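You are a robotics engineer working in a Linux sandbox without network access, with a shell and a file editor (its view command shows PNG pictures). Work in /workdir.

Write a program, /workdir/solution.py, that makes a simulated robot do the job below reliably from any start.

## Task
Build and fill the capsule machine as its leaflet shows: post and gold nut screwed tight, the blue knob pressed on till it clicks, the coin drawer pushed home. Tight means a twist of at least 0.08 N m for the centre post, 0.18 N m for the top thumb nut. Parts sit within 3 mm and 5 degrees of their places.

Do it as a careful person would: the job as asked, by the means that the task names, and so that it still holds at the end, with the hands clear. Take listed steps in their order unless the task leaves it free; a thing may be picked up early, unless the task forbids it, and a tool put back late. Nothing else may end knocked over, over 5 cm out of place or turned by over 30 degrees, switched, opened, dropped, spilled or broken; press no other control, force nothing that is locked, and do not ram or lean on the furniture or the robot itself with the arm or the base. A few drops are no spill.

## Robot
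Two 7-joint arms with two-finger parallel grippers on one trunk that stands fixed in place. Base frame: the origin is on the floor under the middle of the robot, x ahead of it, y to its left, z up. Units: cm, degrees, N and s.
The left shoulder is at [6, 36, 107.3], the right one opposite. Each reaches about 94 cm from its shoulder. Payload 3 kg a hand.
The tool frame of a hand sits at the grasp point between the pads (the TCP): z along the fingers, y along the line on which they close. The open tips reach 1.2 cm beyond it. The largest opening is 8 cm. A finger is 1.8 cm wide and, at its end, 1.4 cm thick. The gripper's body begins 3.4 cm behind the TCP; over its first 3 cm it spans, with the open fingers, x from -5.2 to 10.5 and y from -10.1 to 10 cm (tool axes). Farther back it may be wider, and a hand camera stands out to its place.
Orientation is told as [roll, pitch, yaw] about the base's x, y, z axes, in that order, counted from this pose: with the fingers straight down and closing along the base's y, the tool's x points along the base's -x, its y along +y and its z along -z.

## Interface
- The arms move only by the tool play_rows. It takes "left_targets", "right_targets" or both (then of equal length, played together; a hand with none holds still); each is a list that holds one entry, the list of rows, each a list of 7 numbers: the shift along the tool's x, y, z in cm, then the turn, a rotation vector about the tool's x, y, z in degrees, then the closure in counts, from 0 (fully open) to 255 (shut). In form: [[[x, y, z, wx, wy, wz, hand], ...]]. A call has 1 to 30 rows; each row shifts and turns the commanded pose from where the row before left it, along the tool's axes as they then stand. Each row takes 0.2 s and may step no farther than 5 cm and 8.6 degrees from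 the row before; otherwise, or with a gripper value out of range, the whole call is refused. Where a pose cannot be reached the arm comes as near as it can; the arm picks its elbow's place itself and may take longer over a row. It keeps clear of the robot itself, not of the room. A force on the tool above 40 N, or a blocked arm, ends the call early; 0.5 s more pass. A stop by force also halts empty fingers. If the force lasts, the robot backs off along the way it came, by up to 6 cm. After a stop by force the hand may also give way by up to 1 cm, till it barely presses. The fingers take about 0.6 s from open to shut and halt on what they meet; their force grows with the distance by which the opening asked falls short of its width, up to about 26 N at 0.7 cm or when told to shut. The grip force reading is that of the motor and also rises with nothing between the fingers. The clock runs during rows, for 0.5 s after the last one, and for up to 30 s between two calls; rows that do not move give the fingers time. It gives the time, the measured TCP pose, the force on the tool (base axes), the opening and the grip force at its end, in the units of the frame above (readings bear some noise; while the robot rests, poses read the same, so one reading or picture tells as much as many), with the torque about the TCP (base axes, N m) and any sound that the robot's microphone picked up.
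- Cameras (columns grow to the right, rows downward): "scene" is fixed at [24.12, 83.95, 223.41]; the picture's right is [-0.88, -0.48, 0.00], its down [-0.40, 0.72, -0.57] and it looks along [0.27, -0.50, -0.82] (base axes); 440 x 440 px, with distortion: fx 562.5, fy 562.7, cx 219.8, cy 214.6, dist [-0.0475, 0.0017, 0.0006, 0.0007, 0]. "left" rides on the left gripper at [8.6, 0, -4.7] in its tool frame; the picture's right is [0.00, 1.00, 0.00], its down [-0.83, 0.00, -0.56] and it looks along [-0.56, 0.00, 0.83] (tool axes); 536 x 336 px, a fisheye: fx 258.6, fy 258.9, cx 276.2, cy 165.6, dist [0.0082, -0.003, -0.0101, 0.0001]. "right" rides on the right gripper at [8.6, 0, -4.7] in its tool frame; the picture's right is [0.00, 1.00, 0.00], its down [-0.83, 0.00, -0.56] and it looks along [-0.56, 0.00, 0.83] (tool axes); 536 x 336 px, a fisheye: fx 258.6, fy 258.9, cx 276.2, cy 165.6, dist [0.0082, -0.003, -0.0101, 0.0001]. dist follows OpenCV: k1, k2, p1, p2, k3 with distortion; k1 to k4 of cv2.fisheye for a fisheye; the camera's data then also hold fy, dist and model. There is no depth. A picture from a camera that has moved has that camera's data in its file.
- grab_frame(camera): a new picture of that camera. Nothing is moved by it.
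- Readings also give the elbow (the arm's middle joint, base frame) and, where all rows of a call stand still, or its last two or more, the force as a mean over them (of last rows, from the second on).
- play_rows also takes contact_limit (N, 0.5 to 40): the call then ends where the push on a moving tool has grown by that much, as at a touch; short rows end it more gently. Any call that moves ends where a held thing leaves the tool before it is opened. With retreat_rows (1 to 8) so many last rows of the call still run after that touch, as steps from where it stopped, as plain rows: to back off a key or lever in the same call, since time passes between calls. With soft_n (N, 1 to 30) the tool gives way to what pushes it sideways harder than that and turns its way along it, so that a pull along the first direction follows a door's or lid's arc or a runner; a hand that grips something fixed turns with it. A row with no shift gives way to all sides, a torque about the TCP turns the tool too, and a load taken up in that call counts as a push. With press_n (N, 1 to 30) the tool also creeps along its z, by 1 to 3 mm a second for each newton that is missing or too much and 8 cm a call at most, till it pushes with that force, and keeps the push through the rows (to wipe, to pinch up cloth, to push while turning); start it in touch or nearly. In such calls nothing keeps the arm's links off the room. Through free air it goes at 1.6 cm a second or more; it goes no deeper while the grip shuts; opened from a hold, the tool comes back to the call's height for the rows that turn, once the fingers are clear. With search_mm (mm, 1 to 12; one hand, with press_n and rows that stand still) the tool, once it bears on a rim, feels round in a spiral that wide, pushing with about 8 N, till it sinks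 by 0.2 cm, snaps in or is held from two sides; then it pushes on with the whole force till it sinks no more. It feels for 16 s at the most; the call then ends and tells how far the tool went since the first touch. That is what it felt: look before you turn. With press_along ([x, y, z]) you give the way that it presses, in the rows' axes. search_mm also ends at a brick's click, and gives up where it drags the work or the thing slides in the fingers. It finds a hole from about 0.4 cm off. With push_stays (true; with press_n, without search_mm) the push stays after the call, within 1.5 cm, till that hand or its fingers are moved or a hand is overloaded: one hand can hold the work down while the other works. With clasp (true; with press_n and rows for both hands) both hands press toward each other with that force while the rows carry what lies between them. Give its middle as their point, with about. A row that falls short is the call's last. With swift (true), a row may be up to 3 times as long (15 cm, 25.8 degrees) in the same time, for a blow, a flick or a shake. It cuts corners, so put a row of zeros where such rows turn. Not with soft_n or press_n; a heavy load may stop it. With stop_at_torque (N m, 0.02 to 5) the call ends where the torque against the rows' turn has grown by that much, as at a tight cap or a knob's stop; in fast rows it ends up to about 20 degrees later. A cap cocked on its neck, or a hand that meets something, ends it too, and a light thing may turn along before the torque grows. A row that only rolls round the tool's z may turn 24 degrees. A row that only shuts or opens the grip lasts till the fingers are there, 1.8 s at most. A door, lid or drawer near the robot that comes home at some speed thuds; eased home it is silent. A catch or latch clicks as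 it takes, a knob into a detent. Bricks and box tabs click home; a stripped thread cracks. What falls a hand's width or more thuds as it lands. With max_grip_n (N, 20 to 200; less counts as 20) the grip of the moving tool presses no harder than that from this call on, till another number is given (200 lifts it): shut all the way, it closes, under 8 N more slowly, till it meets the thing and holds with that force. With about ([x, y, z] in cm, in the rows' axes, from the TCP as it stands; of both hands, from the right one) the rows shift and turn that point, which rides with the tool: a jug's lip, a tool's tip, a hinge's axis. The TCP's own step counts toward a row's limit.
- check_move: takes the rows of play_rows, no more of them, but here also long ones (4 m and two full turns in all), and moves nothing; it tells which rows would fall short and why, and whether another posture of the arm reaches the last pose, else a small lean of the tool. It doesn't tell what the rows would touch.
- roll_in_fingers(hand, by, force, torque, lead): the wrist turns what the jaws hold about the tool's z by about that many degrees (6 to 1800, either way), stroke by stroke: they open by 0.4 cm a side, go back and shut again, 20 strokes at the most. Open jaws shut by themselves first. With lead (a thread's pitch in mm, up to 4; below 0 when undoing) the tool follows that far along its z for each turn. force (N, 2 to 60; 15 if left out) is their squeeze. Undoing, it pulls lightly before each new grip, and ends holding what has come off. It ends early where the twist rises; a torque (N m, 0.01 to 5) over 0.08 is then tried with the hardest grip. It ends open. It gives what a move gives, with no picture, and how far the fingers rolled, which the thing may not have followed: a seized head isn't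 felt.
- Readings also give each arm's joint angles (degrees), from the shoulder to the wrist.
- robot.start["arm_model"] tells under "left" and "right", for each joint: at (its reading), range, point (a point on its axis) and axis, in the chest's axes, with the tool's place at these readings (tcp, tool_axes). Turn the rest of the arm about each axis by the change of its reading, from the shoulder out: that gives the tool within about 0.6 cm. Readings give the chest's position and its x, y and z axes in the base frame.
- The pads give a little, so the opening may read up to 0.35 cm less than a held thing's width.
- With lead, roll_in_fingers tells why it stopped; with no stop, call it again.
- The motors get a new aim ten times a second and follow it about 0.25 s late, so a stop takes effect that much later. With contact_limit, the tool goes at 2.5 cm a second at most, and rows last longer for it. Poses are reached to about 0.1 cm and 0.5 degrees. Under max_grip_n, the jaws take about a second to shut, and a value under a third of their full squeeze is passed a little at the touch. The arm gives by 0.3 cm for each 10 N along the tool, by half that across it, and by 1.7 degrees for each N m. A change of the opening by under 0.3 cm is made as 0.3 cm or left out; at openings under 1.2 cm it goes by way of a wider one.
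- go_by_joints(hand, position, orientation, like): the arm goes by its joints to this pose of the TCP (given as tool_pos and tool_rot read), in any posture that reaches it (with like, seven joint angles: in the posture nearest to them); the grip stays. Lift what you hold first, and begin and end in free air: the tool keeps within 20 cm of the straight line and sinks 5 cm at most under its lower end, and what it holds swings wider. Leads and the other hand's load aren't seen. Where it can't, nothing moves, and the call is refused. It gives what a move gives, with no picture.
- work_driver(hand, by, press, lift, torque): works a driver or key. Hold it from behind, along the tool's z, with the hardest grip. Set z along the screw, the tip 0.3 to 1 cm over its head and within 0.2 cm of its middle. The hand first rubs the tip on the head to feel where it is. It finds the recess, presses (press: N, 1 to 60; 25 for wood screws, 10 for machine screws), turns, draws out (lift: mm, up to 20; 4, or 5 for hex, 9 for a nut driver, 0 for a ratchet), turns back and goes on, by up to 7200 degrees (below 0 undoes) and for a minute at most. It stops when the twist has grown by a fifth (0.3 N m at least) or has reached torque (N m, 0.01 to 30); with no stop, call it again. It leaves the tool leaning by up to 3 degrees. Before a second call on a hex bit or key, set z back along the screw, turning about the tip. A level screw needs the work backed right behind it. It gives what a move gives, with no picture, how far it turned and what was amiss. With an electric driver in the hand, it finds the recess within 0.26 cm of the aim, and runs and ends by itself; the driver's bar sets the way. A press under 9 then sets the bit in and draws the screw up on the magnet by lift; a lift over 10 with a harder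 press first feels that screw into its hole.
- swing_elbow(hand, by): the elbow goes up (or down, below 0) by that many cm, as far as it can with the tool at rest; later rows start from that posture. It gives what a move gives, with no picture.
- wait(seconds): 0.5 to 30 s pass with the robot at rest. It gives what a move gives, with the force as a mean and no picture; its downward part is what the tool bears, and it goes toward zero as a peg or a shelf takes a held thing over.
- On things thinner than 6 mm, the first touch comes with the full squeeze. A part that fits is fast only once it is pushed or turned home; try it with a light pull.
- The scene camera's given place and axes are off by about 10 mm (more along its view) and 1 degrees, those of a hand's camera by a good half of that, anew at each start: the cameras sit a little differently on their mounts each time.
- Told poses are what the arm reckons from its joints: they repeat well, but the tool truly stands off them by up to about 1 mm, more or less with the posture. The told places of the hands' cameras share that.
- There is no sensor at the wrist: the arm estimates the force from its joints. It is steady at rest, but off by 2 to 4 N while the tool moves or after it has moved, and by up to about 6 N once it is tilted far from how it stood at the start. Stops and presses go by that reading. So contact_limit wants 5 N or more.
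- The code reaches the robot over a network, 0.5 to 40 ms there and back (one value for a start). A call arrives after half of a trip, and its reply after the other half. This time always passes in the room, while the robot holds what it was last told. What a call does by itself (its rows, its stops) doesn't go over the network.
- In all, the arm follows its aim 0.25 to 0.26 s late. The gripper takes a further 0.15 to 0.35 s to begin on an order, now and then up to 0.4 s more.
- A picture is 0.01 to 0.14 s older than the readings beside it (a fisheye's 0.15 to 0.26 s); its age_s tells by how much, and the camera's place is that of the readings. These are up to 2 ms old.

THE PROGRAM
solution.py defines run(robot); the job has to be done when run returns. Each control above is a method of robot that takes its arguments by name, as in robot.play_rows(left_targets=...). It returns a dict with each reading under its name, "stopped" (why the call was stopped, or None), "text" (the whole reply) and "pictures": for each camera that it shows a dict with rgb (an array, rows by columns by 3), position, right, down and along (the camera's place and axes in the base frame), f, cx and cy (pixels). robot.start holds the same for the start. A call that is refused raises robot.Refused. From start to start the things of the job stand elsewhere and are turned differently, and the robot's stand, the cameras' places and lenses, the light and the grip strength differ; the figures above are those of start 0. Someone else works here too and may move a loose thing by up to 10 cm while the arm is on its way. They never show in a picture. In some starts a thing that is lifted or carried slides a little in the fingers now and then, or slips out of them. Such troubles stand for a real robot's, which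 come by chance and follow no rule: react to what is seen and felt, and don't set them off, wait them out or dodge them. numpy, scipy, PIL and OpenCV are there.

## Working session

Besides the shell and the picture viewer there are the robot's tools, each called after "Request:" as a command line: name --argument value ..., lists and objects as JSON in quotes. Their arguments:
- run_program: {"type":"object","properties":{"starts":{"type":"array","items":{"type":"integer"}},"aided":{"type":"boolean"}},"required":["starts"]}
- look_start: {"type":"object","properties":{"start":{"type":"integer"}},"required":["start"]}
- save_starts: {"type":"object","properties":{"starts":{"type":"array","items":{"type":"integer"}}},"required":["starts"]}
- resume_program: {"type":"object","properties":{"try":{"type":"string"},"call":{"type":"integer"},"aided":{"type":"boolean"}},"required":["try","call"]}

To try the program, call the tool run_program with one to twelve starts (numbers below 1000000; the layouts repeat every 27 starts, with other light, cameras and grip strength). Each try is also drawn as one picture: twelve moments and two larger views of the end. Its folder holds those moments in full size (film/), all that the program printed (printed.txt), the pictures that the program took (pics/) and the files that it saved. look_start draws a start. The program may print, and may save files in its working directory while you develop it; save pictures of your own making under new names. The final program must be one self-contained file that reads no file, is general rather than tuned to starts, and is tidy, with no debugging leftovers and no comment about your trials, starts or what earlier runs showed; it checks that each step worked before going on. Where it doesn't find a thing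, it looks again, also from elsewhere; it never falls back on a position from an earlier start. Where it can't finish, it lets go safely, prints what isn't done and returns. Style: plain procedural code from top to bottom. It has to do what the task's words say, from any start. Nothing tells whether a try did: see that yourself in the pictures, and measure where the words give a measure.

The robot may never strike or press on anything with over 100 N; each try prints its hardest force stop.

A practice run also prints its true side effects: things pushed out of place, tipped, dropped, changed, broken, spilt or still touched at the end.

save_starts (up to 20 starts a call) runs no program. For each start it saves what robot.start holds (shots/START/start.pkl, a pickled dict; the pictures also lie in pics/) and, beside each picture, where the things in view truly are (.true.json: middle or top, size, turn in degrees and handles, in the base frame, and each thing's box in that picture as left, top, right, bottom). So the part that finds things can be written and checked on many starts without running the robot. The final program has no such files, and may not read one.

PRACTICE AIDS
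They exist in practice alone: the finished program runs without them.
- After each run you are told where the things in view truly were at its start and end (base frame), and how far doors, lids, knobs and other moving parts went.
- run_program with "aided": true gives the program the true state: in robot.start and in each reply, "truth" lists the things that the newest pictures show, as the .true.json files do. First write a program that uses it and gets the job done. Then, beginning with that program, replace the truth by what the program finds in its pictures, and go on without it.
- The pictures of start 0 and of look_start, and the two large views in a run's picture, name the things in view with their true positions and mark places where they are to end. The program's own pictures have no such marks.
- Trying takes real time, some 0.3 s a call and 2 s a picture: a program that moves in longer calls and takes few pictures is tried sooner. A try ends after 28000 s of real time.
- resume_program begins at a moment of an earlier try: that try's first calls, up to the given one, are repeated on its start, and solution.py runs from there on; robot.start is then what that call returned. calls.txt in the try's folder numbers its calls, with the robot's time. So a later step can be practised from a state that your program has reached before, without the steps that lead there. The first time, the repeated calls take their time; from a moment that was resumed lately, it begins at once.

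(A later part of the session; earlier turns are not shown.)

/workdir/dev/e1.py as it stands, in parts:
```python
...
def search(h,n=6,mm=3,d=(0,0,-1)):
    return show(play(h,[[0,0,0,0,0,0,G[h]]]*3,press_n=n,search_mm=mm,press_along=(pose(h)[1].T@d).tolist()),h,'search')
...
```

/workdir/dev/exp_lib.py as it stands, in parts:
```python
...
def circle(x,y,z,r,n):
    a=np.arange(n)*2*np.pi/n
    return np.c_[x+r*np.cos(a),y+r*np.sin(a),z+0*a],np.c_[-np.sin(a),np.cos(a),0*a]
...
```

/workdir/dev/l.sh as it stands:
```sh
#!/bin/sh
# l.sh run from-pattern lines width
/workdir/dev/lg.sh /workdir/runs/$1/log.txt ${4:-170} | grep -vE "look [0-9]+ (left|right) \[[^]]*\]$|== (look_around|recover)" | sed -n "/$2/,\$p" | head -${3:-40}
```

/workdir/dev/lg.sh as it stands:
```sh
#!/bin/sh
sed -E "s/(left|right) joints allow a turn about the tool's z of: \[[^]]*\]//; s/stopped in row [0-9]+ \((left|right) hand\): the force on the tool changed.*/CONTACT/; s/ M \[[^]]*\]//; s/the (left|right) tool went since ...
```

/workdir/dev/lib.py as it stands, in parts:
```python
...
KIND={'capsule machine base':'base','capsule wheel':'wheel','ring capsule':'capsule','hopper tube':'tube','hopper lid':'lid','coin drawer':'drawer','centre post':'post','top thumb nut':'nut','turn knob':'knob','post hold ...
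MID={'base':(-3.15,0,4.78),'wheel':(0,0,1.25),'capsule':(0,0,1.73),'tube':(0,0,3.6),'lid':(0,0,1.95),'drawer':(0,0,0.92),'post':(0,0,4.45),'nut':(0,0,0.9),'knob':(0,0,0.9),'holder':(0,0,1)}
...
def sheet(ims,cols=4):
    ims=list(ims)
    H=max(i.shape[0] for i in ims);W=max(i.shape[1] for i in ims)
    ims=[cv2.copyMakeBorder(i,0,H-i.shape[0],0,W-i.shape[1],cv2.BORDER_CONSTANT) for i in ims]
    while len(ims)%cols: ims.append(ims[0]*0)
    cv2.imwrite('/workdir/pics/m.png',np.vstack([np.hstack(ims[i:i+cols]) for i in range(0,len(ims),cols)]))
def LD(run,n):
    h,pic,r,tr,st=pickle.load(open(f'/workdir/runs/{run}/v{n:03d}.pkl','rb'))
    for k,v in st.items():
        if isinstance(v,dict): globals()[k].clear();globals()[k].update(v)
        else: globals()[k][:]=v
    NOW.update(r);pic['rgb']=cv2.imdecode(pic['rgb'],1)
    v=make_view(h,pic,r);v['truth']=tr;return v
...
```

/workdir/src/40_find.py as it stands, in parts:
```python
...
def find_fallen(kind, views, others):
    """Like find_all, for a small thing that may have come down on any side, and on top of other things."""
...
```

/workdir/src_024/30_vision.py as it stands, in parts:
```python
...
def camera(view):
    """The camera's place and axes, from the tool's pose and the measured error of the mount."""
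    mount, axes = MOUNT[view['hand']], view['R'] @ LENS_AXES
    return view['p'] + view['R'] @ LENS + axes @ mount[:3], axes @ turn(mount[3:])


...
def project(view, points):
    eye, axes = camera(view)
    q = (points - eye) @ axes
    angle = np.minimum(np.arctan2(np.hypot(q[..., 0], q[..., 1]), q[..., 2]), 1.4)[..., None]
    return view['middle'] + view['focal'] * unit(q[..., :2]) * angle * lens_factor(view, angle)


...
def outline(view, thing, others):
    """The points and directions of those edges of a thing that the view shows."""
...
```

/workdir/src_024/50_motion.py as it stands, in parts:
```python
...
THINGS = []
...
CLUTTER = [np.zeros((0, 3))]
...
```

```bash
cd /workdir; for s in 1 2 3 5 6 8; do echo "--- $s"; grep -E "====|DROP|CRASH" runs/024_start$s/log.txt | grep -v TEST | cut -c1-125 | sed 's/  */ /g'; done
```

```text
--- 1
 101.7 #59 ~~ DROP capsule [63.55 -4.88 80.14] lean 0
 140.7 #84 ==== OK capsule err [ 0. -0.04 0.03]
 173.7 #106 ~~ DROP nut [63.43 2.63 84.78] lean 38
 216.3 #132 ==== OK nut err [-0.12 0.15 0. ] tilt 0/180
 249.9 #154 ~~ DROP knob [69.25 26.42 83.44] lean 41
 287.8 #181 ==== OK knob err [-0.09 0.11 0.02]
 315.3 #202 ~~ DROP drawer [71.26 20.79 85.45] lean 39
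 326.5 #212 ==== FAILED drawer the hand did not get to its place
 349.5 #226 ~~ DROP capsule [62.54 -6.58 84.82] lean 43
 465.1 #307 ==== FAILED capsule the open fingers met something
 482.1 #319 ~~ DROP post [66.42 26.18 90.37] lean 44
 971.8 #538 ==== FAILED post can't get at the post
1014.2 #550 ~~ DROP lid [ 66.47 -10.63 85.68] lean 0
1207.4 #658 ==== FAILED lid can't find the lid
1252.0 #683 ~~ DROP wheel [71.52 3.57 85.71] lean 0
1458.1 #800 ==== FAILED wheel can't find the wheel
1480.0 #811 ~~ DROP tube [68.4 4.23 83.96] lean 0
1693.2 #927 ==== FAILED tube can't find the tube
--- 2
 105.4 #59 ~~ DROP capsule [71.09 -6.16 83.68] lean 0
 151.3 #84 ==== OK capsule err [ 0.09 -0.01 -0.07]
 629.4 #297 ==== FAILED nut can't get at the nut
 672.9 #309 ~~ DROP knob [64.54 10.98 84.76] lean 36
 683.5 #319 ==== FAILED knob the hand did not get to its place
 697.4 #330 ~~ DROP drawer [67.36 11.4 83.03] lean 0
 887.7 #520 ==== OK drawer err [-0.02 -0.13 -0.08] dyaw -0
 921.6 #541 ~~ DROP capsule [65.58 -6.39 81.02] lean 0
1287.8 #724 ==== FAILED capsule can't get at the capsule
1320.4 #737 ~~ DROP post [74.76 16.79 86.41] lean 46
5777.1 #4647 ==== FAILED post it was never where it had been seen
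5800.5 #4659 ~~ DROP lid [ 68.79 -12.24 83.62] lean 0
5987.6 #4764 ==== FAILED lid can't find the lid
6016.0 #4783 ~~ DROP wheel [70.9 9.13 85.11] lean 0
6056.8 #4809 ==== OK wheel err [-0.01 -0.12 -0.05] dyaw 0
8567.0 #10553 ==== FAILED tube it was never where it had been seen
--- 3
 107.0 #59 ~~ DROP capsule [66.01 -6.73 85.22] lean 0
 148.9 #83 ==== OK capsule err [ 0.04 -0.08 -0.1 ] tilt 5/0
 474.4 #266 ==== FAILED nut can't get at the nut
 502.8 #279 ~~ DROP knob [69.67 9.61 87.76] lean 43
 515.4 #290 ==== FAILED knob the hand did not get to its place
 531.0 #302 ~~ DROP drawer [69.26 14. 83.08] lean 40
 820.7 #513 ==== FAILED drawer can't get at the drawer
 853.9 #526 ~~ DROP capsule [ 68.11 -13.08 88.08] lean 38
 972.9 #653 ==== FAILED capsule the hand did not get to its place
1008.8 #694 ==== FAILED post the hand did not get to its place
4979.4 #3200 ==== FAILED lid it was never where it had been seen
4995.2 #3211 ~~ DROP wheel [66.58 7.34 83.99] lean 0
5035.6 #3238 ==== OK wheel err [-0.03 -0.1 -0.05] dyaw -0
5037.7 #3240 ==== FAILED wheel it slipped out of the fingers
5061.1 #3254 ~~ DROP tube [67.15 9.96 82.86] lean 0
5586.8 #3562 ==== FAILED tube the fingers did not close on it as they should
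--- 5
 108.6 #60 ~~ DROP capsule [ 64.94 -10.07 87.34] lean 36
 296.8 #161 ==== FAILED capsule can't find the capsule
 641.9 #345 ==== FAILED nut can't get at the nut
 665.2 #356 ~~ DROP knob [70.13 13.88 85.56] lean 0
 706.7 #381 ==== OK knob err [ 0.06 0.04 -0.05] tilt 2/0
 731.2 #402 ~~ DROP drawer [67.27 23.05 87.6 ] lean 30
1028.0 #568 ==== FAILED drawer can't get at the drawer
1056.3 #580 ~~ DROP capsule [ 67.9 -22.83 79.7 ] lean 0
1382.7 #758 ==== FAILED capsule can't find the capsule
1400.6 #769 ~~ DROP post [63.05 20.07 78.46] lean 0
2168.0 #1210 ==== FAILED post the fingers did not close on it as they should
2196.1 #1226 ~~ DROP lid [ 70.83 -14.4 84.74] lean 0
2381.6 #1333 ==== FAILED lid can't find the lid
2407.0 #1345 ~~ DROP wheel [69. 3.95 84.48] lean 0
2443.8 #1370 ==== OK wheel err [ 0.04 -0.05 -0.05] dyaw -0
2633.2 #1474 ==== FAILED wheel can't find the capsule
2656.5 #1486 ~~ DROP tube [68.33 14.18 82.55] lean 0
2700.0 #1512 ==== OK tube err [ 0.15 -0.06 -0. ]
--- 6
 104.7 #60 ~~ DROP capsule [ 66.79 -13.97 87.85] lean 40
 151.5 #84 ==== OK capsule err [ 0.02 -0.04 -0.07]
 185.2 #108 ~~ DROP nut [69.72 2.97 87.34] lean 41
 444.9 #244 ==== OK nut err [-0.11 -0.07 -0. ]
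 477.1 #265 ~~ DROP knob [71.61 30.49 86.05] lean 0
 509.4 #290 ==== OK knob err [0.06 0.07 0.01]
 537.6 #311 ~~ DROP drawer [68.47 17.1 89.28] lean 45
 607.2 #360 ==== OK drawer err [ 0.07 0.05 -0.08] dyaw 0
 646.9 #382 ~~ DROP capsule [ 71.73 -11.95 84.03] lean 0
 690.9 #407 ==== OK capsule err [ 0.1 0.05 -0.09] tilt 10/1
 774.6 #461 ==== FAILED post it slipped out of the fingers
 800.4 #475 ==== FAILED lid it slipped out of the fingers
 827.1 #489 ~~ DROP wheel [64.89 5.15 83.95] lean 0
4055.3 #2272 ==== FAILED wheel it was never where it had been seen
4080.4 #2284 ~~ DROP tube [70.69 6.85 85.93] lean 0
4151.4 #2325 ==== OK tube err [ 0.44 -0.07 -1.19] tilt 0/13
--- 8
 106.3 #60 ~~ DROP capsule [70.63 -9.15 84.03] lean 0
 465.4 #244 ==== FAILED capsule can't get at the capsule
 822.4 #402 ==== FAILED nut can't get at the nut
 855.2 #414 ~~ DROP knob [65.2 22.1 77.99] lean 0
 892.6 #439 ==== OK knob err [-0.06 0.01 0. ]
 918.1 #460 ~~ DROP drawer [72.25 15.46 89.49] lean 48
1171.9 #604 ==== FAILED drawer can't get at the drawer
1206.1 #618 ~~ DROP capsule [69.24 -9.07 86.71] lean 30
1216.7 #628 ==== FAILED capsule the hand did not get to its place
1239.2 #642 ~~ DROP post [66.07 20.49 87.11] lean 31
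3793.6 #1972 ==== FAILED post can't get at the post
3900.0 #2099 ~~ DROP lid [ 64.35 -16.21 84.28] lean 0
4083.0 #2204 ==== FAILED lid can't find the lid
4185.4 #2278 ==== FAILED wheel the open fingers met something
4202.4 #2289 ~~ DROP tube [72.01 5.45 84.39] lean 0
4802.7 #2607 ==== FAILED tube can't find the tube
```

```bash
cd /workdir; for f in runs/02[1234]_*/log.txt; do awk -v f=$f '/plan /{k=$4} /look.*held/{h=$0} /slipped out/&&/!!/{print f, $1, k, prev} {prev=substr($0,1,150)}' $f; done | sed 's/  */ /g; s/runs.//; s/.log.txt//' | cut -c1-200 | head -30; dev/l.sh 024_start1 'TEST lid' 16 220
```

```text
022_start5 860.1 drawer 858.2 #357 play left {} [64.2, 21.16, 82.93] F [0.9, 0.1, -0.9] M [0.02, 0.04, 0.07] w 0.0 stopped in row 6 (left hand): the held thing left the 
022_start6 351.2 post 349.7 #218 play left {} [79.21, 33.27, 90.96] F [-0.7, 0.8, 0.6] M [0.24, -0.22, -0.17] w 0.0 stopped in row 3 (left hand): the held thing left t
023_start40 170.4 capsule 168.3 #108 play right {'contact_limit': 6} [74.9, -7.93, 85.13] F [-0.4, -1.2, 9.8] M [0.1, 0.17, 0.03] w 0.0 stopped in row 8 (right hand): the 
023_start7 711.7 lid 709.7 #505 play right {} [80.01, -23.57, 87.89] F [-2.7, -0.8, 0.3] M [0.16, -0.32, 0.12] w 0.0 stopped in row 4 (right hand): the held thing lef
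023_start7 999.3 knob 997.0 #587 play left {} [69.66, 36.21, 86.05] F [0.7, 2.3, -1.0] M [-0.05, -0.1, -0.22] w 0.0 stopped in row 6 (left hand): the held thing left t
024_start3 5037.7 wheel 5035.6 #3240 play right {} [66.62, 7.19, 85.56] F [-0.1, -0.1, -0.3] M [0.15, 0.07, -0.13] w 0.0 stopped in row 5 (right hand): the held thing lef
024_start3 5041.4 wheel 5037.7 #3240 == stand_aside right
024_start6 576.8 drawer 574.5 #338 play left {} [61.67, 22.76, 83.48] F [0.5, -0.9, -0.9] M [0.39, 0.12, -0.12] w 0.0 stopped in row 6 (left hand): the held thing left t
024_start6 774.6 post 773.2 #461 play left {} [79.26, 33.42, 90.2] F [1.1, -0.9, -0.1] M [0.39, -0.09, -0.15] w 0.0 stopped in row 4 (left hand): the held thing left t
024_start6 779.0 post 774.6 #461 == stand_aside left
024_start6 800.4 lid 797.0 #475 play right {} [68.07, -7.71, 89.64] F [0.9, 0.9, 0.1] M [-0.18, 0.04, 0.03] w 0.0 stopped in row 15 (right hand): the held thing left 
024_start6 804.5 lid 800.4 #475 == stand_aside right
 971.8 #538 ==== TEST lid
 998.3 #540   plan lid [ 83.23 -22.08  74.  ] right yaw 60 tilt 10 room 2.0 cpu 1.9
1004.0 #544      refit lid sup 0.44 seen 178 match 0.97 moved [0.1  0.08 0.  ] err [0.03 0.1  0.05]
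1010.0 #549    look 113 right [ 83.35 -22.06  77.59] held err [ 0.07  0.08 -0.05]
1010.0 #549   held w 2.50 seems [ 0.1   0.01 -0.16] sup 0.90/131 err [ 0.07  0.08 -0.05]
1014.2 #550   ~~ DROP lid [ 66.47 -10.63  85.68] lean 0
1033.1 #564   seek lid 3 cpu 0.4 [([66.1, -10.6, 78.3], -104.0, 30)]
1033.1 #564   stock cpu 0.4 LOST ['lid'] [('base', [80.1, -5.3]), ('wheel', [66.3, 13.0]), ('holder', [77.5, 34.3]), ('capsule', [72.6, -18.4]), ('capsule', [72.9, -26.2]), ('tube', [83.8, 21.0]), ('capsule', [63.5, -4.9
1040.0 #571     play right {} [67.34, -23.52, 96.12] F [-2.5, 3.3, 2.6] w 1.49 right hand out of reach, approached as far as the arm can: row 5 (row 5: joint 3, 7 at its end (1 is at the sh
1043.4 #573     play right {} [58.03, -11.92, 96.12] F [-0.2, 1.6, 2.6] w 1.49 right hand out of reach, approached as far as the arm can: row 1 (row 1: joint 3, 7 at its end (1 is at the sh
1044.9 #575     play right {} [57.98, -11.81, 96.23] F [-2.1, 2.6, 0.9] w 1.49 right hand out of reach, approached as far as the arm can: row 1 (row 1: joint 3, 7 at its end (1 is at the sh
1073.5 #592   seek lid 7 cpu 1.3 [([66.1, -10.6, 78.3], -104.0, 30)]
1073.5 #592   stock cpu 1.3 LOST ['lid'] [('base', [80.1, -5.3]), ('wheel', [66.3, 13.0]), ('holder', [77.5, 34.3]), ('capsule', [72.6, -18.4]), ('capsule', [72.9, -26.2]), ('tube', [83.8, 21.0]), ('capsule', [63.5, -4.9
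1113.9 #610   seek lid 5 cpu 0.9 [([66.1, -10.6, 78.3], -104.0, 30)]
1113.9 #610   stock cpu 0.9 LOST ['lid'] [('base', [80.1, -5.3]), ('wheel', [66.3, 13.0]), ('holder', [77.5, 34.3]), ('capsule', [72.6, -18.4]), ('capsule', [72.9, -26.2]), ('tube', [83.8, 21.0]), ('capsule', [63.5, -4.9
1136.7 #620     play right {} [57.99, -11.91, 96.02] F [-0.4, 1.4, 1.0] w 1.49 right hand out of reach, approached as far as the arm can: row 1 (row 1: joint 3, 7 at its end (1 is at the sh
```

View /workdir/runs/024_start1/film.png

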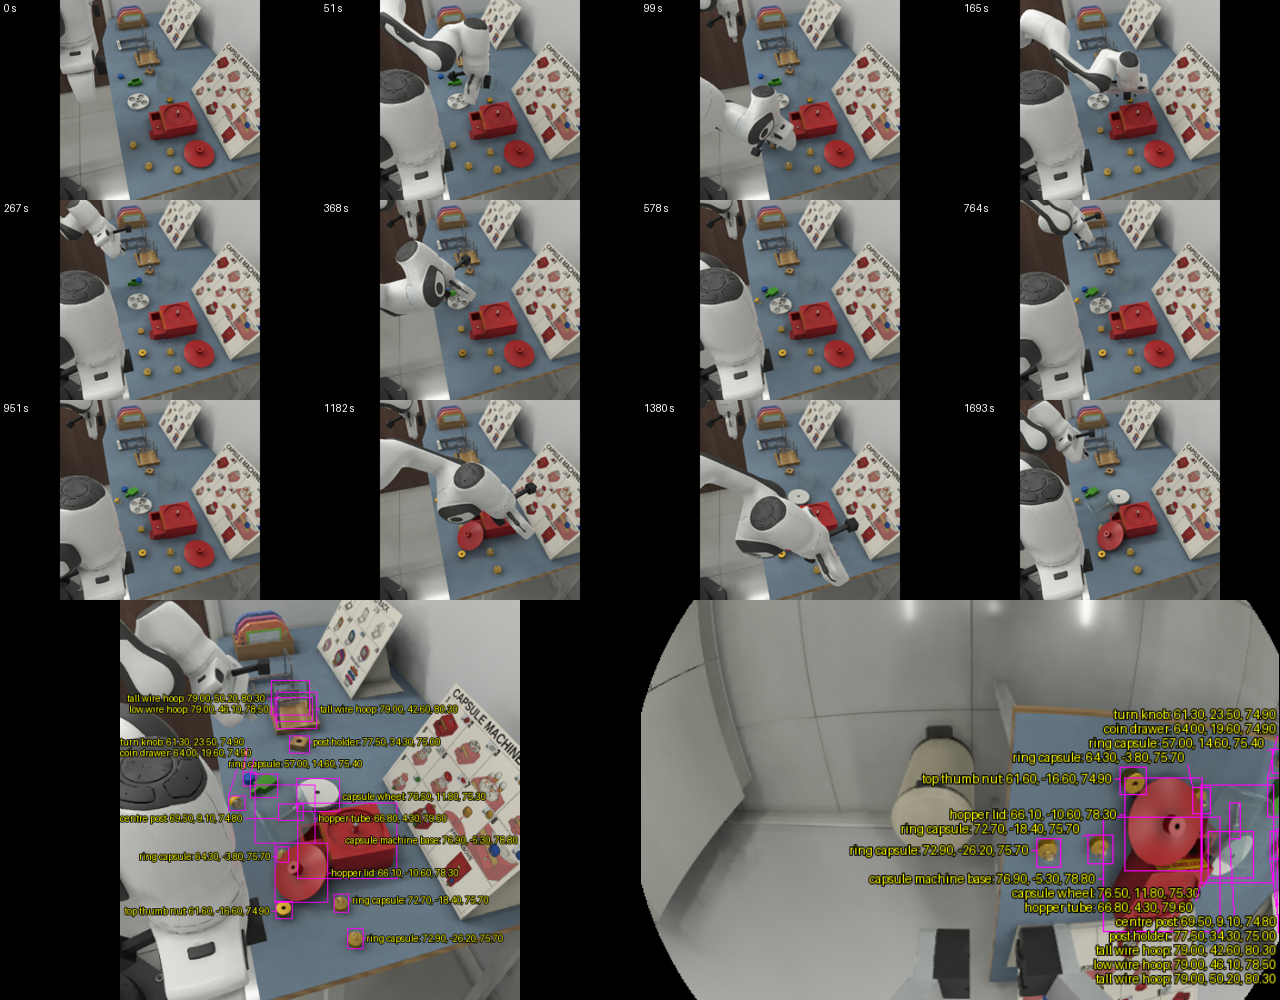

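```bash
cd /workdir; cat > dev/s.sh <<'E'
#!/bin/sh
# s.sh run from-time to-time lines width
awk -v a=$2 -v b=$3 '$1>=a && $1<=b' /workdir/runs/$1/log.txt | grep -vE "look [0-9]+ (left|right) \[[^]]*\]$|== (look_around|recover)|stock cpu" | sed 's/np.float64//g; s/array//g; s/  */ /g; s/right hand out of reach, approached as far as the arm can/OOR/; s/left hand out of reach, approached as far as the arm can/OOR/' | cut -c1-${5:-170} | head -${4:-30}
E
chmod +x dev/s.sh; dev/s.sh 024_start1 349 470 22; echo; dev/s.sh 024_start2 921 1100 12; echo; dev/s.sh 024_start8 106 250 12;  echo; dev/s.sh 024_start8 1206 1217 12
```

```text
 349.5 #226 ~~ DROP capsule [62.54 -6.58 84.82] lean 43
 355.8 #232 play right {} [63.88, -8.19, 97.84] F [0.4, -0.2, 0.9] M [0.18, -0.12, 0.13] w 1.49 OOR: row 8 (row 8: the arm is stretched; short by 0.2 cm
 358.0 #233 play right {} [63.61, -8.19, 97.87] F [-1.2, -0.1, 0.3] M [0.26, -0.12, 0.1] w 1.49 OOR: row 2 (row 2: the arm is stretched; short by 0.3 cm
 370.9 #242 seek capsule 3 cpu 1.0 [(([58.34, 17.22, 75.37]), 90, (0.62), (0.79), 'err [ 0.03 0.04 -0.03] tilt 90/91')]
 370.9 #242 !plan none capsule [58.34 17.22 75.37]
 370.9 #242 !plan none capsule [58.34 17.22 75.37]
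 370.9 #243 plan capsule [58.34 17.22 75.37] right yaw 121 tilt 20 room 4.8 cpu 0.9
 381.5 #247 refit knob sup 0.61 seen 51 match 0.48 moved [-0.13 -0.04 0. ] err [-0.06 0. 0. ]
 381.5 #247 refit capsule sup 0.60 seen 53 match 0.42 moved [0.03 0.13 0. ] err [-0.08 0.09 -0.03] tilt 90/91
 382.5 #249 play right {'contact_limit': 8} [57.29, 15.23, 77.92] F [-0.6, 0.5, 1.4] M [0.01, -0.26, -0.01] w 7.37 stopped in row 4 (right hand): the force on the tool ch
 383.9 #249 !! Setback in reach_down the open fingers met something
 386.2 #251 !plan none capsule [58.37 17.35 75.37]
 386.2 #251 !plan none capsule [58.37 17.35 75.37]
 386.2 #251 !plan none capsule [58.37 17.35 75.37]
 386.2 #251 !plan none capsule [58.37 17.35 75.37]
 386.2 #251 !plan none capsule [58.37 17.35 75.37]
 386.2 #251 !plan none capsule [58.37 17.35 75.37]
 386.2 #251 !plan none capsule [58.37 17.35 75.37]
 386.2 #251 !! Setback in fetch can't get at the capsule
 392.8 #254 seek capsule 1 cpu 0.6 [(([59. , 15.97, 75.37]), 90, (0.64), (0.88), 'err [-0.96 1.82 -0.03] tilt 90/91')]
 392.8 #254 !plan none capsule [59. 15.97 75.37]
 392.8 #254 !plan none capsule [59. 15.97 75.37]

 921.6 #541 ~~ DROP capsule [65.58 -6.39 81.02] lean 0
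 940.8 #555 seek capsule 3 cpu 1.3 [(([63.84, -2.89, 75.37]), 90, (0.84), (0.88), 'err [-0.03 -0.04 -0.03] tilt 90/91')]
 940.8 #555 !plan none capsule [63.84 -2.89 75.37]
 940.8 #555 !plan none capsule [63.84 -2.89 75.37]
 940.8 #555 !plan none capsule [63.84 -2.89 75.37]
 940.8 #555 !plan none capsule [63.84 -2.89 75.37]
 940.8 #555 !plan none capsule [63.84 -2.89 75.37]
 940.8 #555 !plan none capsule [63.84 -2.89 75.37]
 940.8 #555 !plan none capsule [63.84 -2.89 75.37]
 940.8 #555 !! Setback in fetch can't get at the capsule
 984.5 #580 seek capsule 7 cpu 3.8 [(([63.8 , -2.92, 75.37]), 90, (0.69), (0.82), 'err [-0.05 -0.06 -0.03] tilt 90/91')]
 984.5 #580 !plan none capsule [63.8 -2.92 75.37]

 106.3 #60 ~~ DROP capsule [70.63 -9.15 84.03] lean 0
 124.4 #74 seek capsule 3 cpu 0.8 [(([63.32, -6.72, 75.37]), 90, (0.49), (0.57), 'err [ 1.13 -0.48 -0.03] tilt 90/91')]
 124.4 #74 !plan none capsule [63.32 -6.72 75.37]
 124.4 #74 !plan none capsule [63.32 -6.72 75.37]
 124.4 #74 !plan none capsule [63.32 -6.72 75.37]
 124.4 #74 !plan none capsule [63.32 -6.72 75.37]
 124.4 #74 !plan none capsule [63.32 -6.72 75.37]
 124.4 #74 !plan none capsule [63.32 -6.72 75.37]
 124.4 #74 !plan none capsule [63.32 -6.72 75.37]
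 124.4 #74 !! Setback in fetch can't get at the capsule
 133.3 #77 seek capsule 1 cpu 0.2 [(([64.82, -7.44, 75.37]), 90, (0.71), (0.62), 'err [-0.04 0. -0.03] tilt 90/91')]
 133.3 #77 !plan none capsule [64.82 -7.44 75.37]

1206.1 #618 ~~ DROP capsule [69.24 -9.07 86.71] lean 30
1210.8 #622 play right {} [70.31, -9.19, 92.28] F [-1.9, 1.1, -0.8] M [-0.04, -0.06, -0.11] w 1.5 OOR: row 2 (row 2: joint 3 at its end (1 is at the shoul
1212.8 #624 play right {} [70.1, -9.31, 94.96] F [-2.4, 1.1, -0.9] M [-0.08, -0.16, 0.13] w 1.5 OOR: row 1 (row 1: joint 3 at its end (1 is at the shoul
1213.5 #625 play right {} [70.02, -9.36, 95.01] F [-0.9, 1.6, -1.5] M [-0.13, -0.04, 0.05] w 1.5 OOR: row 1 (row 1: joint 3 at its end (1 is at the shoul
1214.5 #626 play right {} [69.92, -9.41, 95.0] F [-0.9, 1.2, -0.1] M [-0.04, -0.04, 0.05] w 1.5 OOR: row 1 (row 1: joint 3 at its end (1 is at the shoul
1215.2 #627 play right {} [69.83, -9.52, 95.07] F [-1.4, 0.7, 0.1] M [0.06, 0.13, 0.15] w 1.5 OOR: row 1 (row 1: joint 3 at its end (1 is at the shoul
1216.0 #628 play right {} [69.67, -9.68, 94.99] F [-1.0, 1.9, -1.2] M [-0.38, 0.09, 0.18] w 1.5 OOR: row 1 (row 1: joint 3 at its end (1 is at the shoul
1216.7 #628 !! Setback in settle the hand did not get to its place
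1216.7 #628 ==== FAILED capsule the hand did not get to its place
1216.7 #628 ==== TEST post
1216.7 #629 play right {} [69.42, -9.79, 97.09] F [-2.1, 1.3, -0.6] M [-0.04, -0.01, 0.03] w 1.5 OOR: row 1 (row 1: joint 3 at its end (1 is at the shoul
```

```bash
cd /workdir; dev/s.sh 024_start1 482 600 30 150 | uniq -f2 | head -8; echo; dev/s.sh 024_start2 1320 1450 40 190| uniq -f2 | head -12; echo; dev/s.sh 024_start5 1400 1500 40 150| uniq -f2 | head -10; echo;  dev/s.sh 024_start8 1239 1340 40 150| uniq -f2 | head -8
```

```text
 482.1 #319 ~~ DROP post [66.42 26.18 90.37] lean 44
 482.1 #320 play left {} [66.46, 20.62, 96.07] F [-2.3, 5.1, -3.0] M [0.12, 0.0, 0.03] w 1.51 heard: thud
 498.0 #332 seek post 3 cpu 4.0 [(([ 94.86, -19.33, 74.8 ]), 90, (0.58), (0.9), 'err [ 25.93 -38.38 -0.7 ] tilt 90/81')]
 498.0 #332 == seat_part post
 498.0 #332 !plan none post [ 94.86 -19.33 74.8 ]
 498.0 #332 !! Setback in fetch can't get at the post
 552.8 #358 seek post 7 cpu 15.0 [(([71.13, 18.4 , 74.65]), 79, (0.67), (0.65), 'err [-0.06 0.08 -0.01] tilt 79/81')]
 552.8 #358 == seat_part post

1320.4 #737 ~~ DROP post [74.76 16.79 86.41] lean 46
1320.4 #738 play left {} [71.9, 11.76, 92.01] F [2.2, -0.4, 0.3] M [0.17, 0.01, 0.44] w 1.56 heard: thud
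1342.4 #752 seek post 3 cpu 2.6 [(([53.52, 23.1 , 74.8 ]), 90, (0.79), (0.65), 'err [-19.71 15.75 -0. ] tilt 90/90')]
1342.4 #752 == seat_part post
1342.4 #753 plan post [53.52 23.1 74.8 ] left yaw -90 tilt -35 room 2.0 cpu 0.8
1352.6 #757 refit post sup 0.33 seen 84 match 1.00 moved [-0.55 -0.26 0. ] err [-19.85 15.51 -0. ] tilt 90/90
1355.7 #760 seek post 2 cpu 1.4 [(([71.31, -1.61, 74.8 ]), 90, (0.45), (0.88), 'err [ 1.02 -1.15 -0. ] tilt 90/90')]
1355.7 #760 !locate False
1355.7 #760 !plan none post [71.31 -1.61 74.8 ]
1355.7 #760 !! Setback in fetch can't get at the post
1377.1 #770 play right {} [66.74, -22.7, 96.24] F [-1.0, -0.9, -0.3] M [0.03, 0.07, -0.04] w 1.5 OOR: row 5 (row 5: joint 3, 7 at its end (1 is at the sh
1382.2 #774 play right {} [57.85, -11.88, 96.13] F [0.4, -1.5, -1.5] M [0.18, 0.16, 0.09] w 1.5 OOR: row 1 (row 1: joint 3, 7 at its end (1 is at the sh

1400.6 #769 ~~ DROP post [63.05 20.07 78.46] lean 0
1418.4 #784 seek post 3 cpu 1.1 [([63.0, 20.1, 78.4], -104.0, 0)]
1470.7 #812 seek post 7 cpu 5.2 [(([97.46, 14.68, 74.8 ]), 90, (0.62), (0.52), 'err [34.67 -9.86 -3.6 ] tilt 90/0')]
1470.7 #812 == seat_part post
1470.7 #812 !plan none post [97.46 14.68 74.8 ]
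1470.7 #812 !! Setback in fetch can't get at the post
1477.9 #815 seek post 1 cpu 0.6 [(([82.41, 34.45, 74.5 ]), 0, 0, (0.49), 'err [19.41 14.35 0.55]')]
1477.9 #815 == seat_part post
1477.9 #816 plan post [82.41 34.45 74.5 ] left yaw -105 tilt -20 room 2.0 cpu 1.3
1485.8 #820 refit tube sup 0.97 seen 32 match 1.00 moved [-0.08 -0.06 0. ] err [-0.02 0. 0. ]

1239.2 #642 ~~ DROP post [66.07 20.49 87.11] lean 31
1239.2 #643 play left {} [65.07, 16.48, 93.96] F [-0.4, 1.4, -4.6] M [0.52, -0.05, -0.2] w 1.54 heard: thud
1255.7 #656 seek post 3 cpu 4.5 [(([ 75.68, -32.31, 74.8 ]), 90, (0.53), (0.61), 'err [ 7.63 -44.18 -1. ] tilt 90/95')]
1255.7 #656 == seat_part post
1267.7 #658 plan post [ 75.68 -32.31 74.8 ] right yaw -0 tilt 20 room 2.0 cpu 0.8
1273.4 #662 refit post sup 0.25 seen 81 match 1.00 moved [-0.03 -0.1 0. ] err [ 7.6 -44.28 -1. ] tilt 90/95
1276.4 #665 seek post 2 cpu 0.3 [([63.6, 11.9, 75.8], 4.0, 95)]
1317.5 #690 seek post 7 cpu 11.6 [(([63.12, 6.95, 74.8 ]), 90, (0.62), (0.56), 'err [ 2.1 -1.33 -1. ] tilt 90/95')]
```

```bash
cd /workdir; dev/s.sh 024_start3 531 620 30 150 | uniq -f2 | head -7; echo; dev/s.sh 024_start5 731 800 40 150| uniq -f2 | head -6; echo; dev/s.sh 024_start8 918 1000 40 150| uniq -f2 | head -6; echo;  dev/s.sh 024_start5 1056 1200 60 170| uniq -f2 | head -16; echo; dev/s.sh 024_start6 827 900 40 170| uniq -f2 | head -9
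```

```text
 531.0 #302 ~~ DROP drawer [69.26 14. 83.08] lean 40
 534.9 #306 play left {} [67.67, 14.55, 90.7] F [0.2, -0.6, 1.3] M [-0.01, 0.01, -0.11] w 1.5 OOR: row 3 (row 3: the arm is stretched; short by 2.4 cm
 536.1 #307 play left {} [67.52, 14.53, 93.17] F [0.6, -1.0, 1.5] M [0.06, 0.08, -0.13] w 1.5 OOR: row 2 (row 2: the arm is stretched; short by 0.9 cm
 537.0 #308 play left {} [67.28, 14.65, 94.89] F [-0.4, -1.2, 2.0] M [0.02, 0.11, -0.04] w 1.5 OOR: row 1 (row 1: the arm is stretched; short by 1.0 c
 550.3 #317 seek drawer 3 cpu 1.4 [(([61.34, 20.2 , 75.85]), 180, (0.96), (0.84), 'err [-0.06 -0. 0.03] dyaw -180 tilt 180/180')]
 550.3 #317 !plan none drawer [61.34 20.2 75.85]
 560.6 #320 plan drawer [61.34 20.2 75.85] right yaw 106 tilt 10 room 2.0 cpu 0.8

 731.2 #402 ~~ DROP drawer [67.27 23.05 87.6 ] lean 30
 752.4 #417 seek drawer 3 cpu 0.9 [(([76.15, 25.82, 75.85]), 180, (0.95), (0.9), 'err [0.15 0.02 0.03] dyaw 180 tilt 180/180')]
 752.4 #417 !plan none drawer [76.15 25.82 75.85]
 752.4 #417 !! Setback in fetch can't get at the drawer

 918.1 #460 ~~ DROP drawer [72.25 15.46 89.49] lean 48
 939.2 #475 seek drawer 3 cpu 1.5 [(([70.92, 19.03, 74. ]), 0, (0.93), (0.93), 'err [0.02 0.03 0.02] dyaw 0')]
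 939.2 #475 !plan none drawer [70.92 19.03 74. ]
 939.2 #475 !! Setback in fetch can't get at the drawer
 945.2 #478 !plan none drawer [70.95 19.04 74. ]
 945.2 #478 !! Setback in fetch can't get at the drawer

1056.3 #580 ~~ DROP capsule [ 67.9 -22.83 79.7 ] lean 0
1075.8 #593 play right {} [61.86, -22.78, 96.23] F [-0.4, -0.6, 1.5] M [-0.02, 0.12, 0.0] w 1.5 OOR: row 1 (row 1: joint 3, 7 at its end (1 is at the sh
1078.2 #596 seek capsule 3 cpu 0.9 [(([ 67.45, -23.03, 75.37]), 90, (0.85), (0.59), 'err [ 0.07 -0.03 -0.03] tilt 90/91')]
1078.2 #596 !plan none capsule [ 67.45 -23.03 75.37]
1078.2 #597 check right hand would fall short: row 12 (row 12: joint 6 at its end (1 is at the shoulder); short by 2.3 cm and 0.0 degrees; another posture of the arm reac
1078.2 #598 plan capsule [ 67.45 -23.03 75.37] right yaw 31 tilt 20 room 4.8 cpu 0.9
1090.6 #602 refit capsule sup 0.70 seen 54 match 0.82 moved [ 0.1 -0.05 0. ] err [ 0.08 0.08 -0.03] tilt 90/91
1091.8 #604 play right {'contact_limit': 8} [67.04, -25.38, 75.62] F [-1.2, 0.7, 0.4] M [-0.28, -0.13, 0.0] w 7.45
1100.4 #606 !! Setback in shut_on the fingers did not close on it as they should
1103.0 #609 seek capsule 1 cpu 0.6 [(([ 66.41, -24.15, 75.37]), 90, (0.78), (0.8), 'err [1.88 0.88 0.07] tilt 90/91')]
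1103.0 #609 !plan none capsule [ 66.41 -24.15 75.37]
1103.0 #610 plan capsule [ 66.41 -24.15 75.37] right yaw 25 tilt 10 room 4.8 cpu 2.9
1113.0 #614 refit capsule sup 0.78 seen 55 match 0.80 moved [-0.01 0.02 0. ] err [1.87 0.89 0.07] tilt 90/91
1114.1 #616 play right {'contact_limit': 8} [68.55, -25.26, 75.52] F [-0.9, -0.7, 0.3] M [-0.01, -0.07, 0.24] w 7.48
1116.0 #617 play right {} [68.55, -25.27, 75.53] F [-0.7, -0.9, 0.1] M [-0.02, -0.15, -0.01] w 0.0 heard: thud, thud, thud
1117.9 #618 play right {} [68.55, -25.27, 75.53] F [-0.7, -0.9, 0.0] M [-0.02, -0.16, -0.03] w 3.6 heard: thud, thud

 827.1 #489 ~~ DROP wheel [64.89 5.15 83.95] lean 0
 846.5 #504 seek wheel 3 cpu 0.8 [(([64.7 , 5.74, 74. ]), 0, (0.88), (0.41), 'err [-0.2 -0.16 -1.95] dyaw -4 tilt 0/23'), (([49.47, 15.93, 74. ]), 0, (0.74), (0.45), 'err
 859.5 #507 plan wheel [64.7 5.74 74. ] right yaw 91 tilt -0 room 2.0 cpu 4.7
 866.1 #511 refit wheel sup 0.23 seen 284 match 0.82 moved [0.13 0.32 0. ] err [-0.07 0.16 -1.95] dyaw -6 tilt 0/23
 869.4 #514 !locate False
 869.4 #514 !plan none wheel [79.98 56.26 74. ]
 869.4 #514 !! Setback in fetch can't get at the wheel
 882.0 #522 play right {} [65.33, -20.99, 96.15] F [-0.2, -1.0, -1.1] M [0.1, -0.15, 0.08] w 4.21 OOR: row 6 (row 6: joint 3, 7 at its end (1 is at the sh
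```

```bash
cd /workdir; cat > /tmp/cases.py <<'E'
exec(open('/workdir/dev/ba.py').read())
import re
def cases(runs='024'):
    out=[]
    for d in sorted(glob.glob(f'/workdir/runs/{runs}_*')):
        L=open(d+'/log.txt').read().split('\n'); run=d.split('/')[-1]
        for i,l in enumerate(L):
            m=re.search(r'DROP (\w+)',l)
            if not m: continue
            ns=[]
            for k in L[i+1:]:
                q=re.search(r'look (\d+)',k)
                if q: ns.append(int(q.group(1)))
                if 'seek' in k or '====' in k: break
            if len(ns)>=3: out.append((run,m.group(1),ns[-3:]))
    return out
def load(run,ns):
    st=sorted(glob.glob(f'/workdir/runs/{run}/state*.pkl'),key=lambda f:int(re.findall(r'\d+',f)[-1]))[-1]
    CLUTTER[:]=pickle.load(open(st,'rb'))['CLUTTER']
    return [LD(run,n) for n in ns]
def true_of(vs,kind):
    c={(tuple(t['centre']),t['yaw'],t['tilt']) for v in vs for t in v['truth'] if KIND.get(t['name'])==kind}
    known=[t['p']+t['R']@MID[kind] for t in THINGS if t['kind']==kind]
    return [x for x in c if all(np.linalg.norm(np.array(x[0])-k)>1 for k in known)]
def crop(v,c,size=200,half=7,things=(),mask=None):
    u=project(v,np.array(c,float)); s=size/(2*half*258/np.linalg.norm(camera(v)[0]-c))
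    A=np.array([[-s,0,size/2+s*u[0]],[0,-s,size/2+s*u[1]]])
    src=v['rgb'] if mask is None else np.dstack([mask*255.]*3).astype(np.float32)
    im=cv2.warpAffine(src,A,(size,size),flags=cv2.INTER_CUBIC).clip(0,255).astype(np.uint8)[...,::-1].copy()
    for t in things:
        for q in project(v,outline(v,t,THINGS)[0])@A[:,:2].T+A[:,2]: cv2.circle(im,tuple(np.round(q*16).astype(int)),12,(0,255,0) if t['kind']!='drawer' else (255,0,255),-1,cv2.LINE_AA,4)
    return im
E
cat > /tmp/a.py <<'E'
exec(open('/tmp/cases.py').read())
ims=[]
for run,kind,ns in cases():
    vs=load(run,ns); t=true_of(vs,kind)
    if t and (t[0][2]>3 or kind=='post'): print(run[-1],kind,t[0],end='; ')
    if kind=='post':
        for v in vs: ims+=[crop(v,t[0][0]),crop(v,t[0][0],mask=v['masks']['grey']*0.5+0.5*~v['masks']['table'])]
sheet(ims,6)
E
python3 /tmp/a.py
```

```text
1 nut ((62.1, -2.3, 74.9), 46.0, 180); 1 capsule ((59.2, 15.7, 75.4), 24.0, 91); 1 post ((68.9, 14.6, 75.5), 18.0, 81); 1 lid ((66.1, -10.6, 78.3), -104.0, 30); 1 wheel ((76.5, 11.8, 75.3), 43.0, 177); 1 tube ((66.8, 4.3, 79.6), -72.0, 24); 2 drawer ((61.5, 3.8, 74.9), 41.0, 180); 2 capsule ((63.1, -1.3, 75.4), 25.0, 91); 2 post ((73.2, 2.9, 74.8), 117.0, 90); 2 lid ((65.2, -10.9, 78.3), -92.0, 29); 3 drawer ((61.4, 20.2, 74.9), -164.0, 180); 3 capsule ((65.8, -13.7, 75.4), 142.0, 91); 3 tube ((67.1, 10.9, 78.5), -115.0, 9); 5 capsule ((30.6, -137.1, 1.4), 8.0, 91); 5 drawer ((76.0, 25.8, 74.9), -91.0, 180); 5 capsule ((30.6, -137.1, 1.4), 8.0, 91); 5 post ((63.0, 20.1, 78.4), -104.0, 0); 5 lid ((69.2, -16.4, 79.1), -91.0, 44); 6 nut ((66.2, 4.4, 75.5), 43.0, 29); 6 drawer ((64.3, 20.7, 75.9), -125.0, 31); 6 wheel ((64.9, 5.9, 77.2), -70.0, 23); 6 tube ((71.1, 7.2, 78.8), -87.0, 13); 8 capsule ((63.9, -6.0, 75.4), -147.0, 91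); 8 post ((63.6, 11.9, 75.8), 4.0, 95); 8 lid ((63.8, -16.5, 77.9), -92.0, 23); 8 tube ((72.2, 7.1, 78.3), -85.0, 7); 
```

View /workdir/pics/m.png

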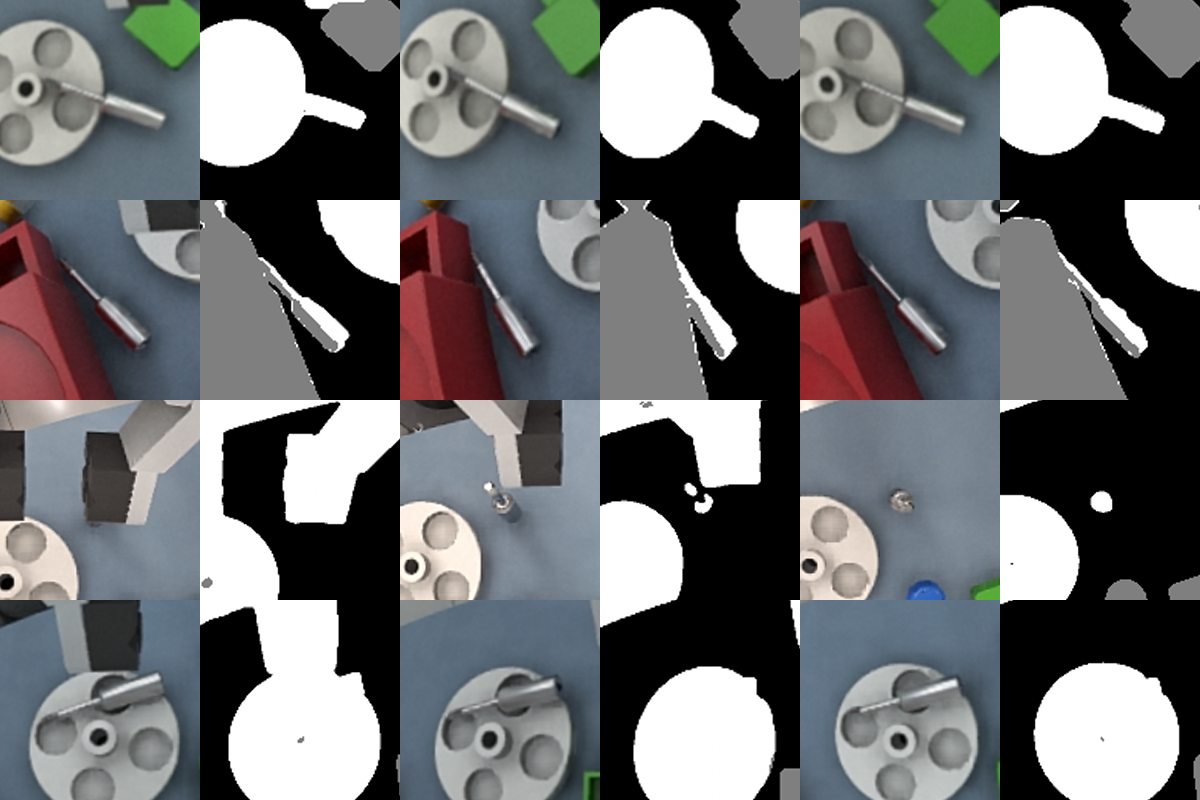

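```bash
cd /workdir; cat > /tmp/a.py <<'E'
exec(open('/tmp/cases.py').read())
ims=[]
for run,kind,ns in cases():
    if kind!='capsule': continue
    vs=load(run,ns); t=[x for x in true_of(vs,kind) if x[0][2]>70 and x[2]>80]
    if not t: continue
    f=find_fallen(kind,vs,THINGS)
    print(run,t[0],[(x['p']+x['R']@MID[kind]-t[0][0],x['support']) for x in f])
    ims+=[crop(v,t[0][0],200,3.5,f if i==0 else ()) for i,v in enumerate(vs)]
sheet(ims,6)
E
python3 /tmp/a.py
```

```text
024_start1 ((59.2, 15.7, 75.4), 24.0, 91) [(array([ 0.03,  0.04, -0.03]), np.float64(0.7865853658536586))]
024_start2 ((63.1, -1.3, 75.4), 25.0, 91) [(array([-0.03, -0.04, -0.03]), np.float64(0.8839285714285714))]
024_start3 ((65.8, -13.7, 75.4), 142.0, 91) [(array([-1.58, -1.42, -0.03]), np.float64(0.7454545454545455))]
024_start5 ((65.9, -23.9, 75.4), 116.0, 91) [(array([ 0.07, -0.03, -0.03]), np.float64(0.5921052631578947))]
024_start8 ((63.9, -6.0, 75.4), -147.0, 91) [(array([ 1.13, -0.48, -0.03]), np.float64(0.5702479338842975))]
```

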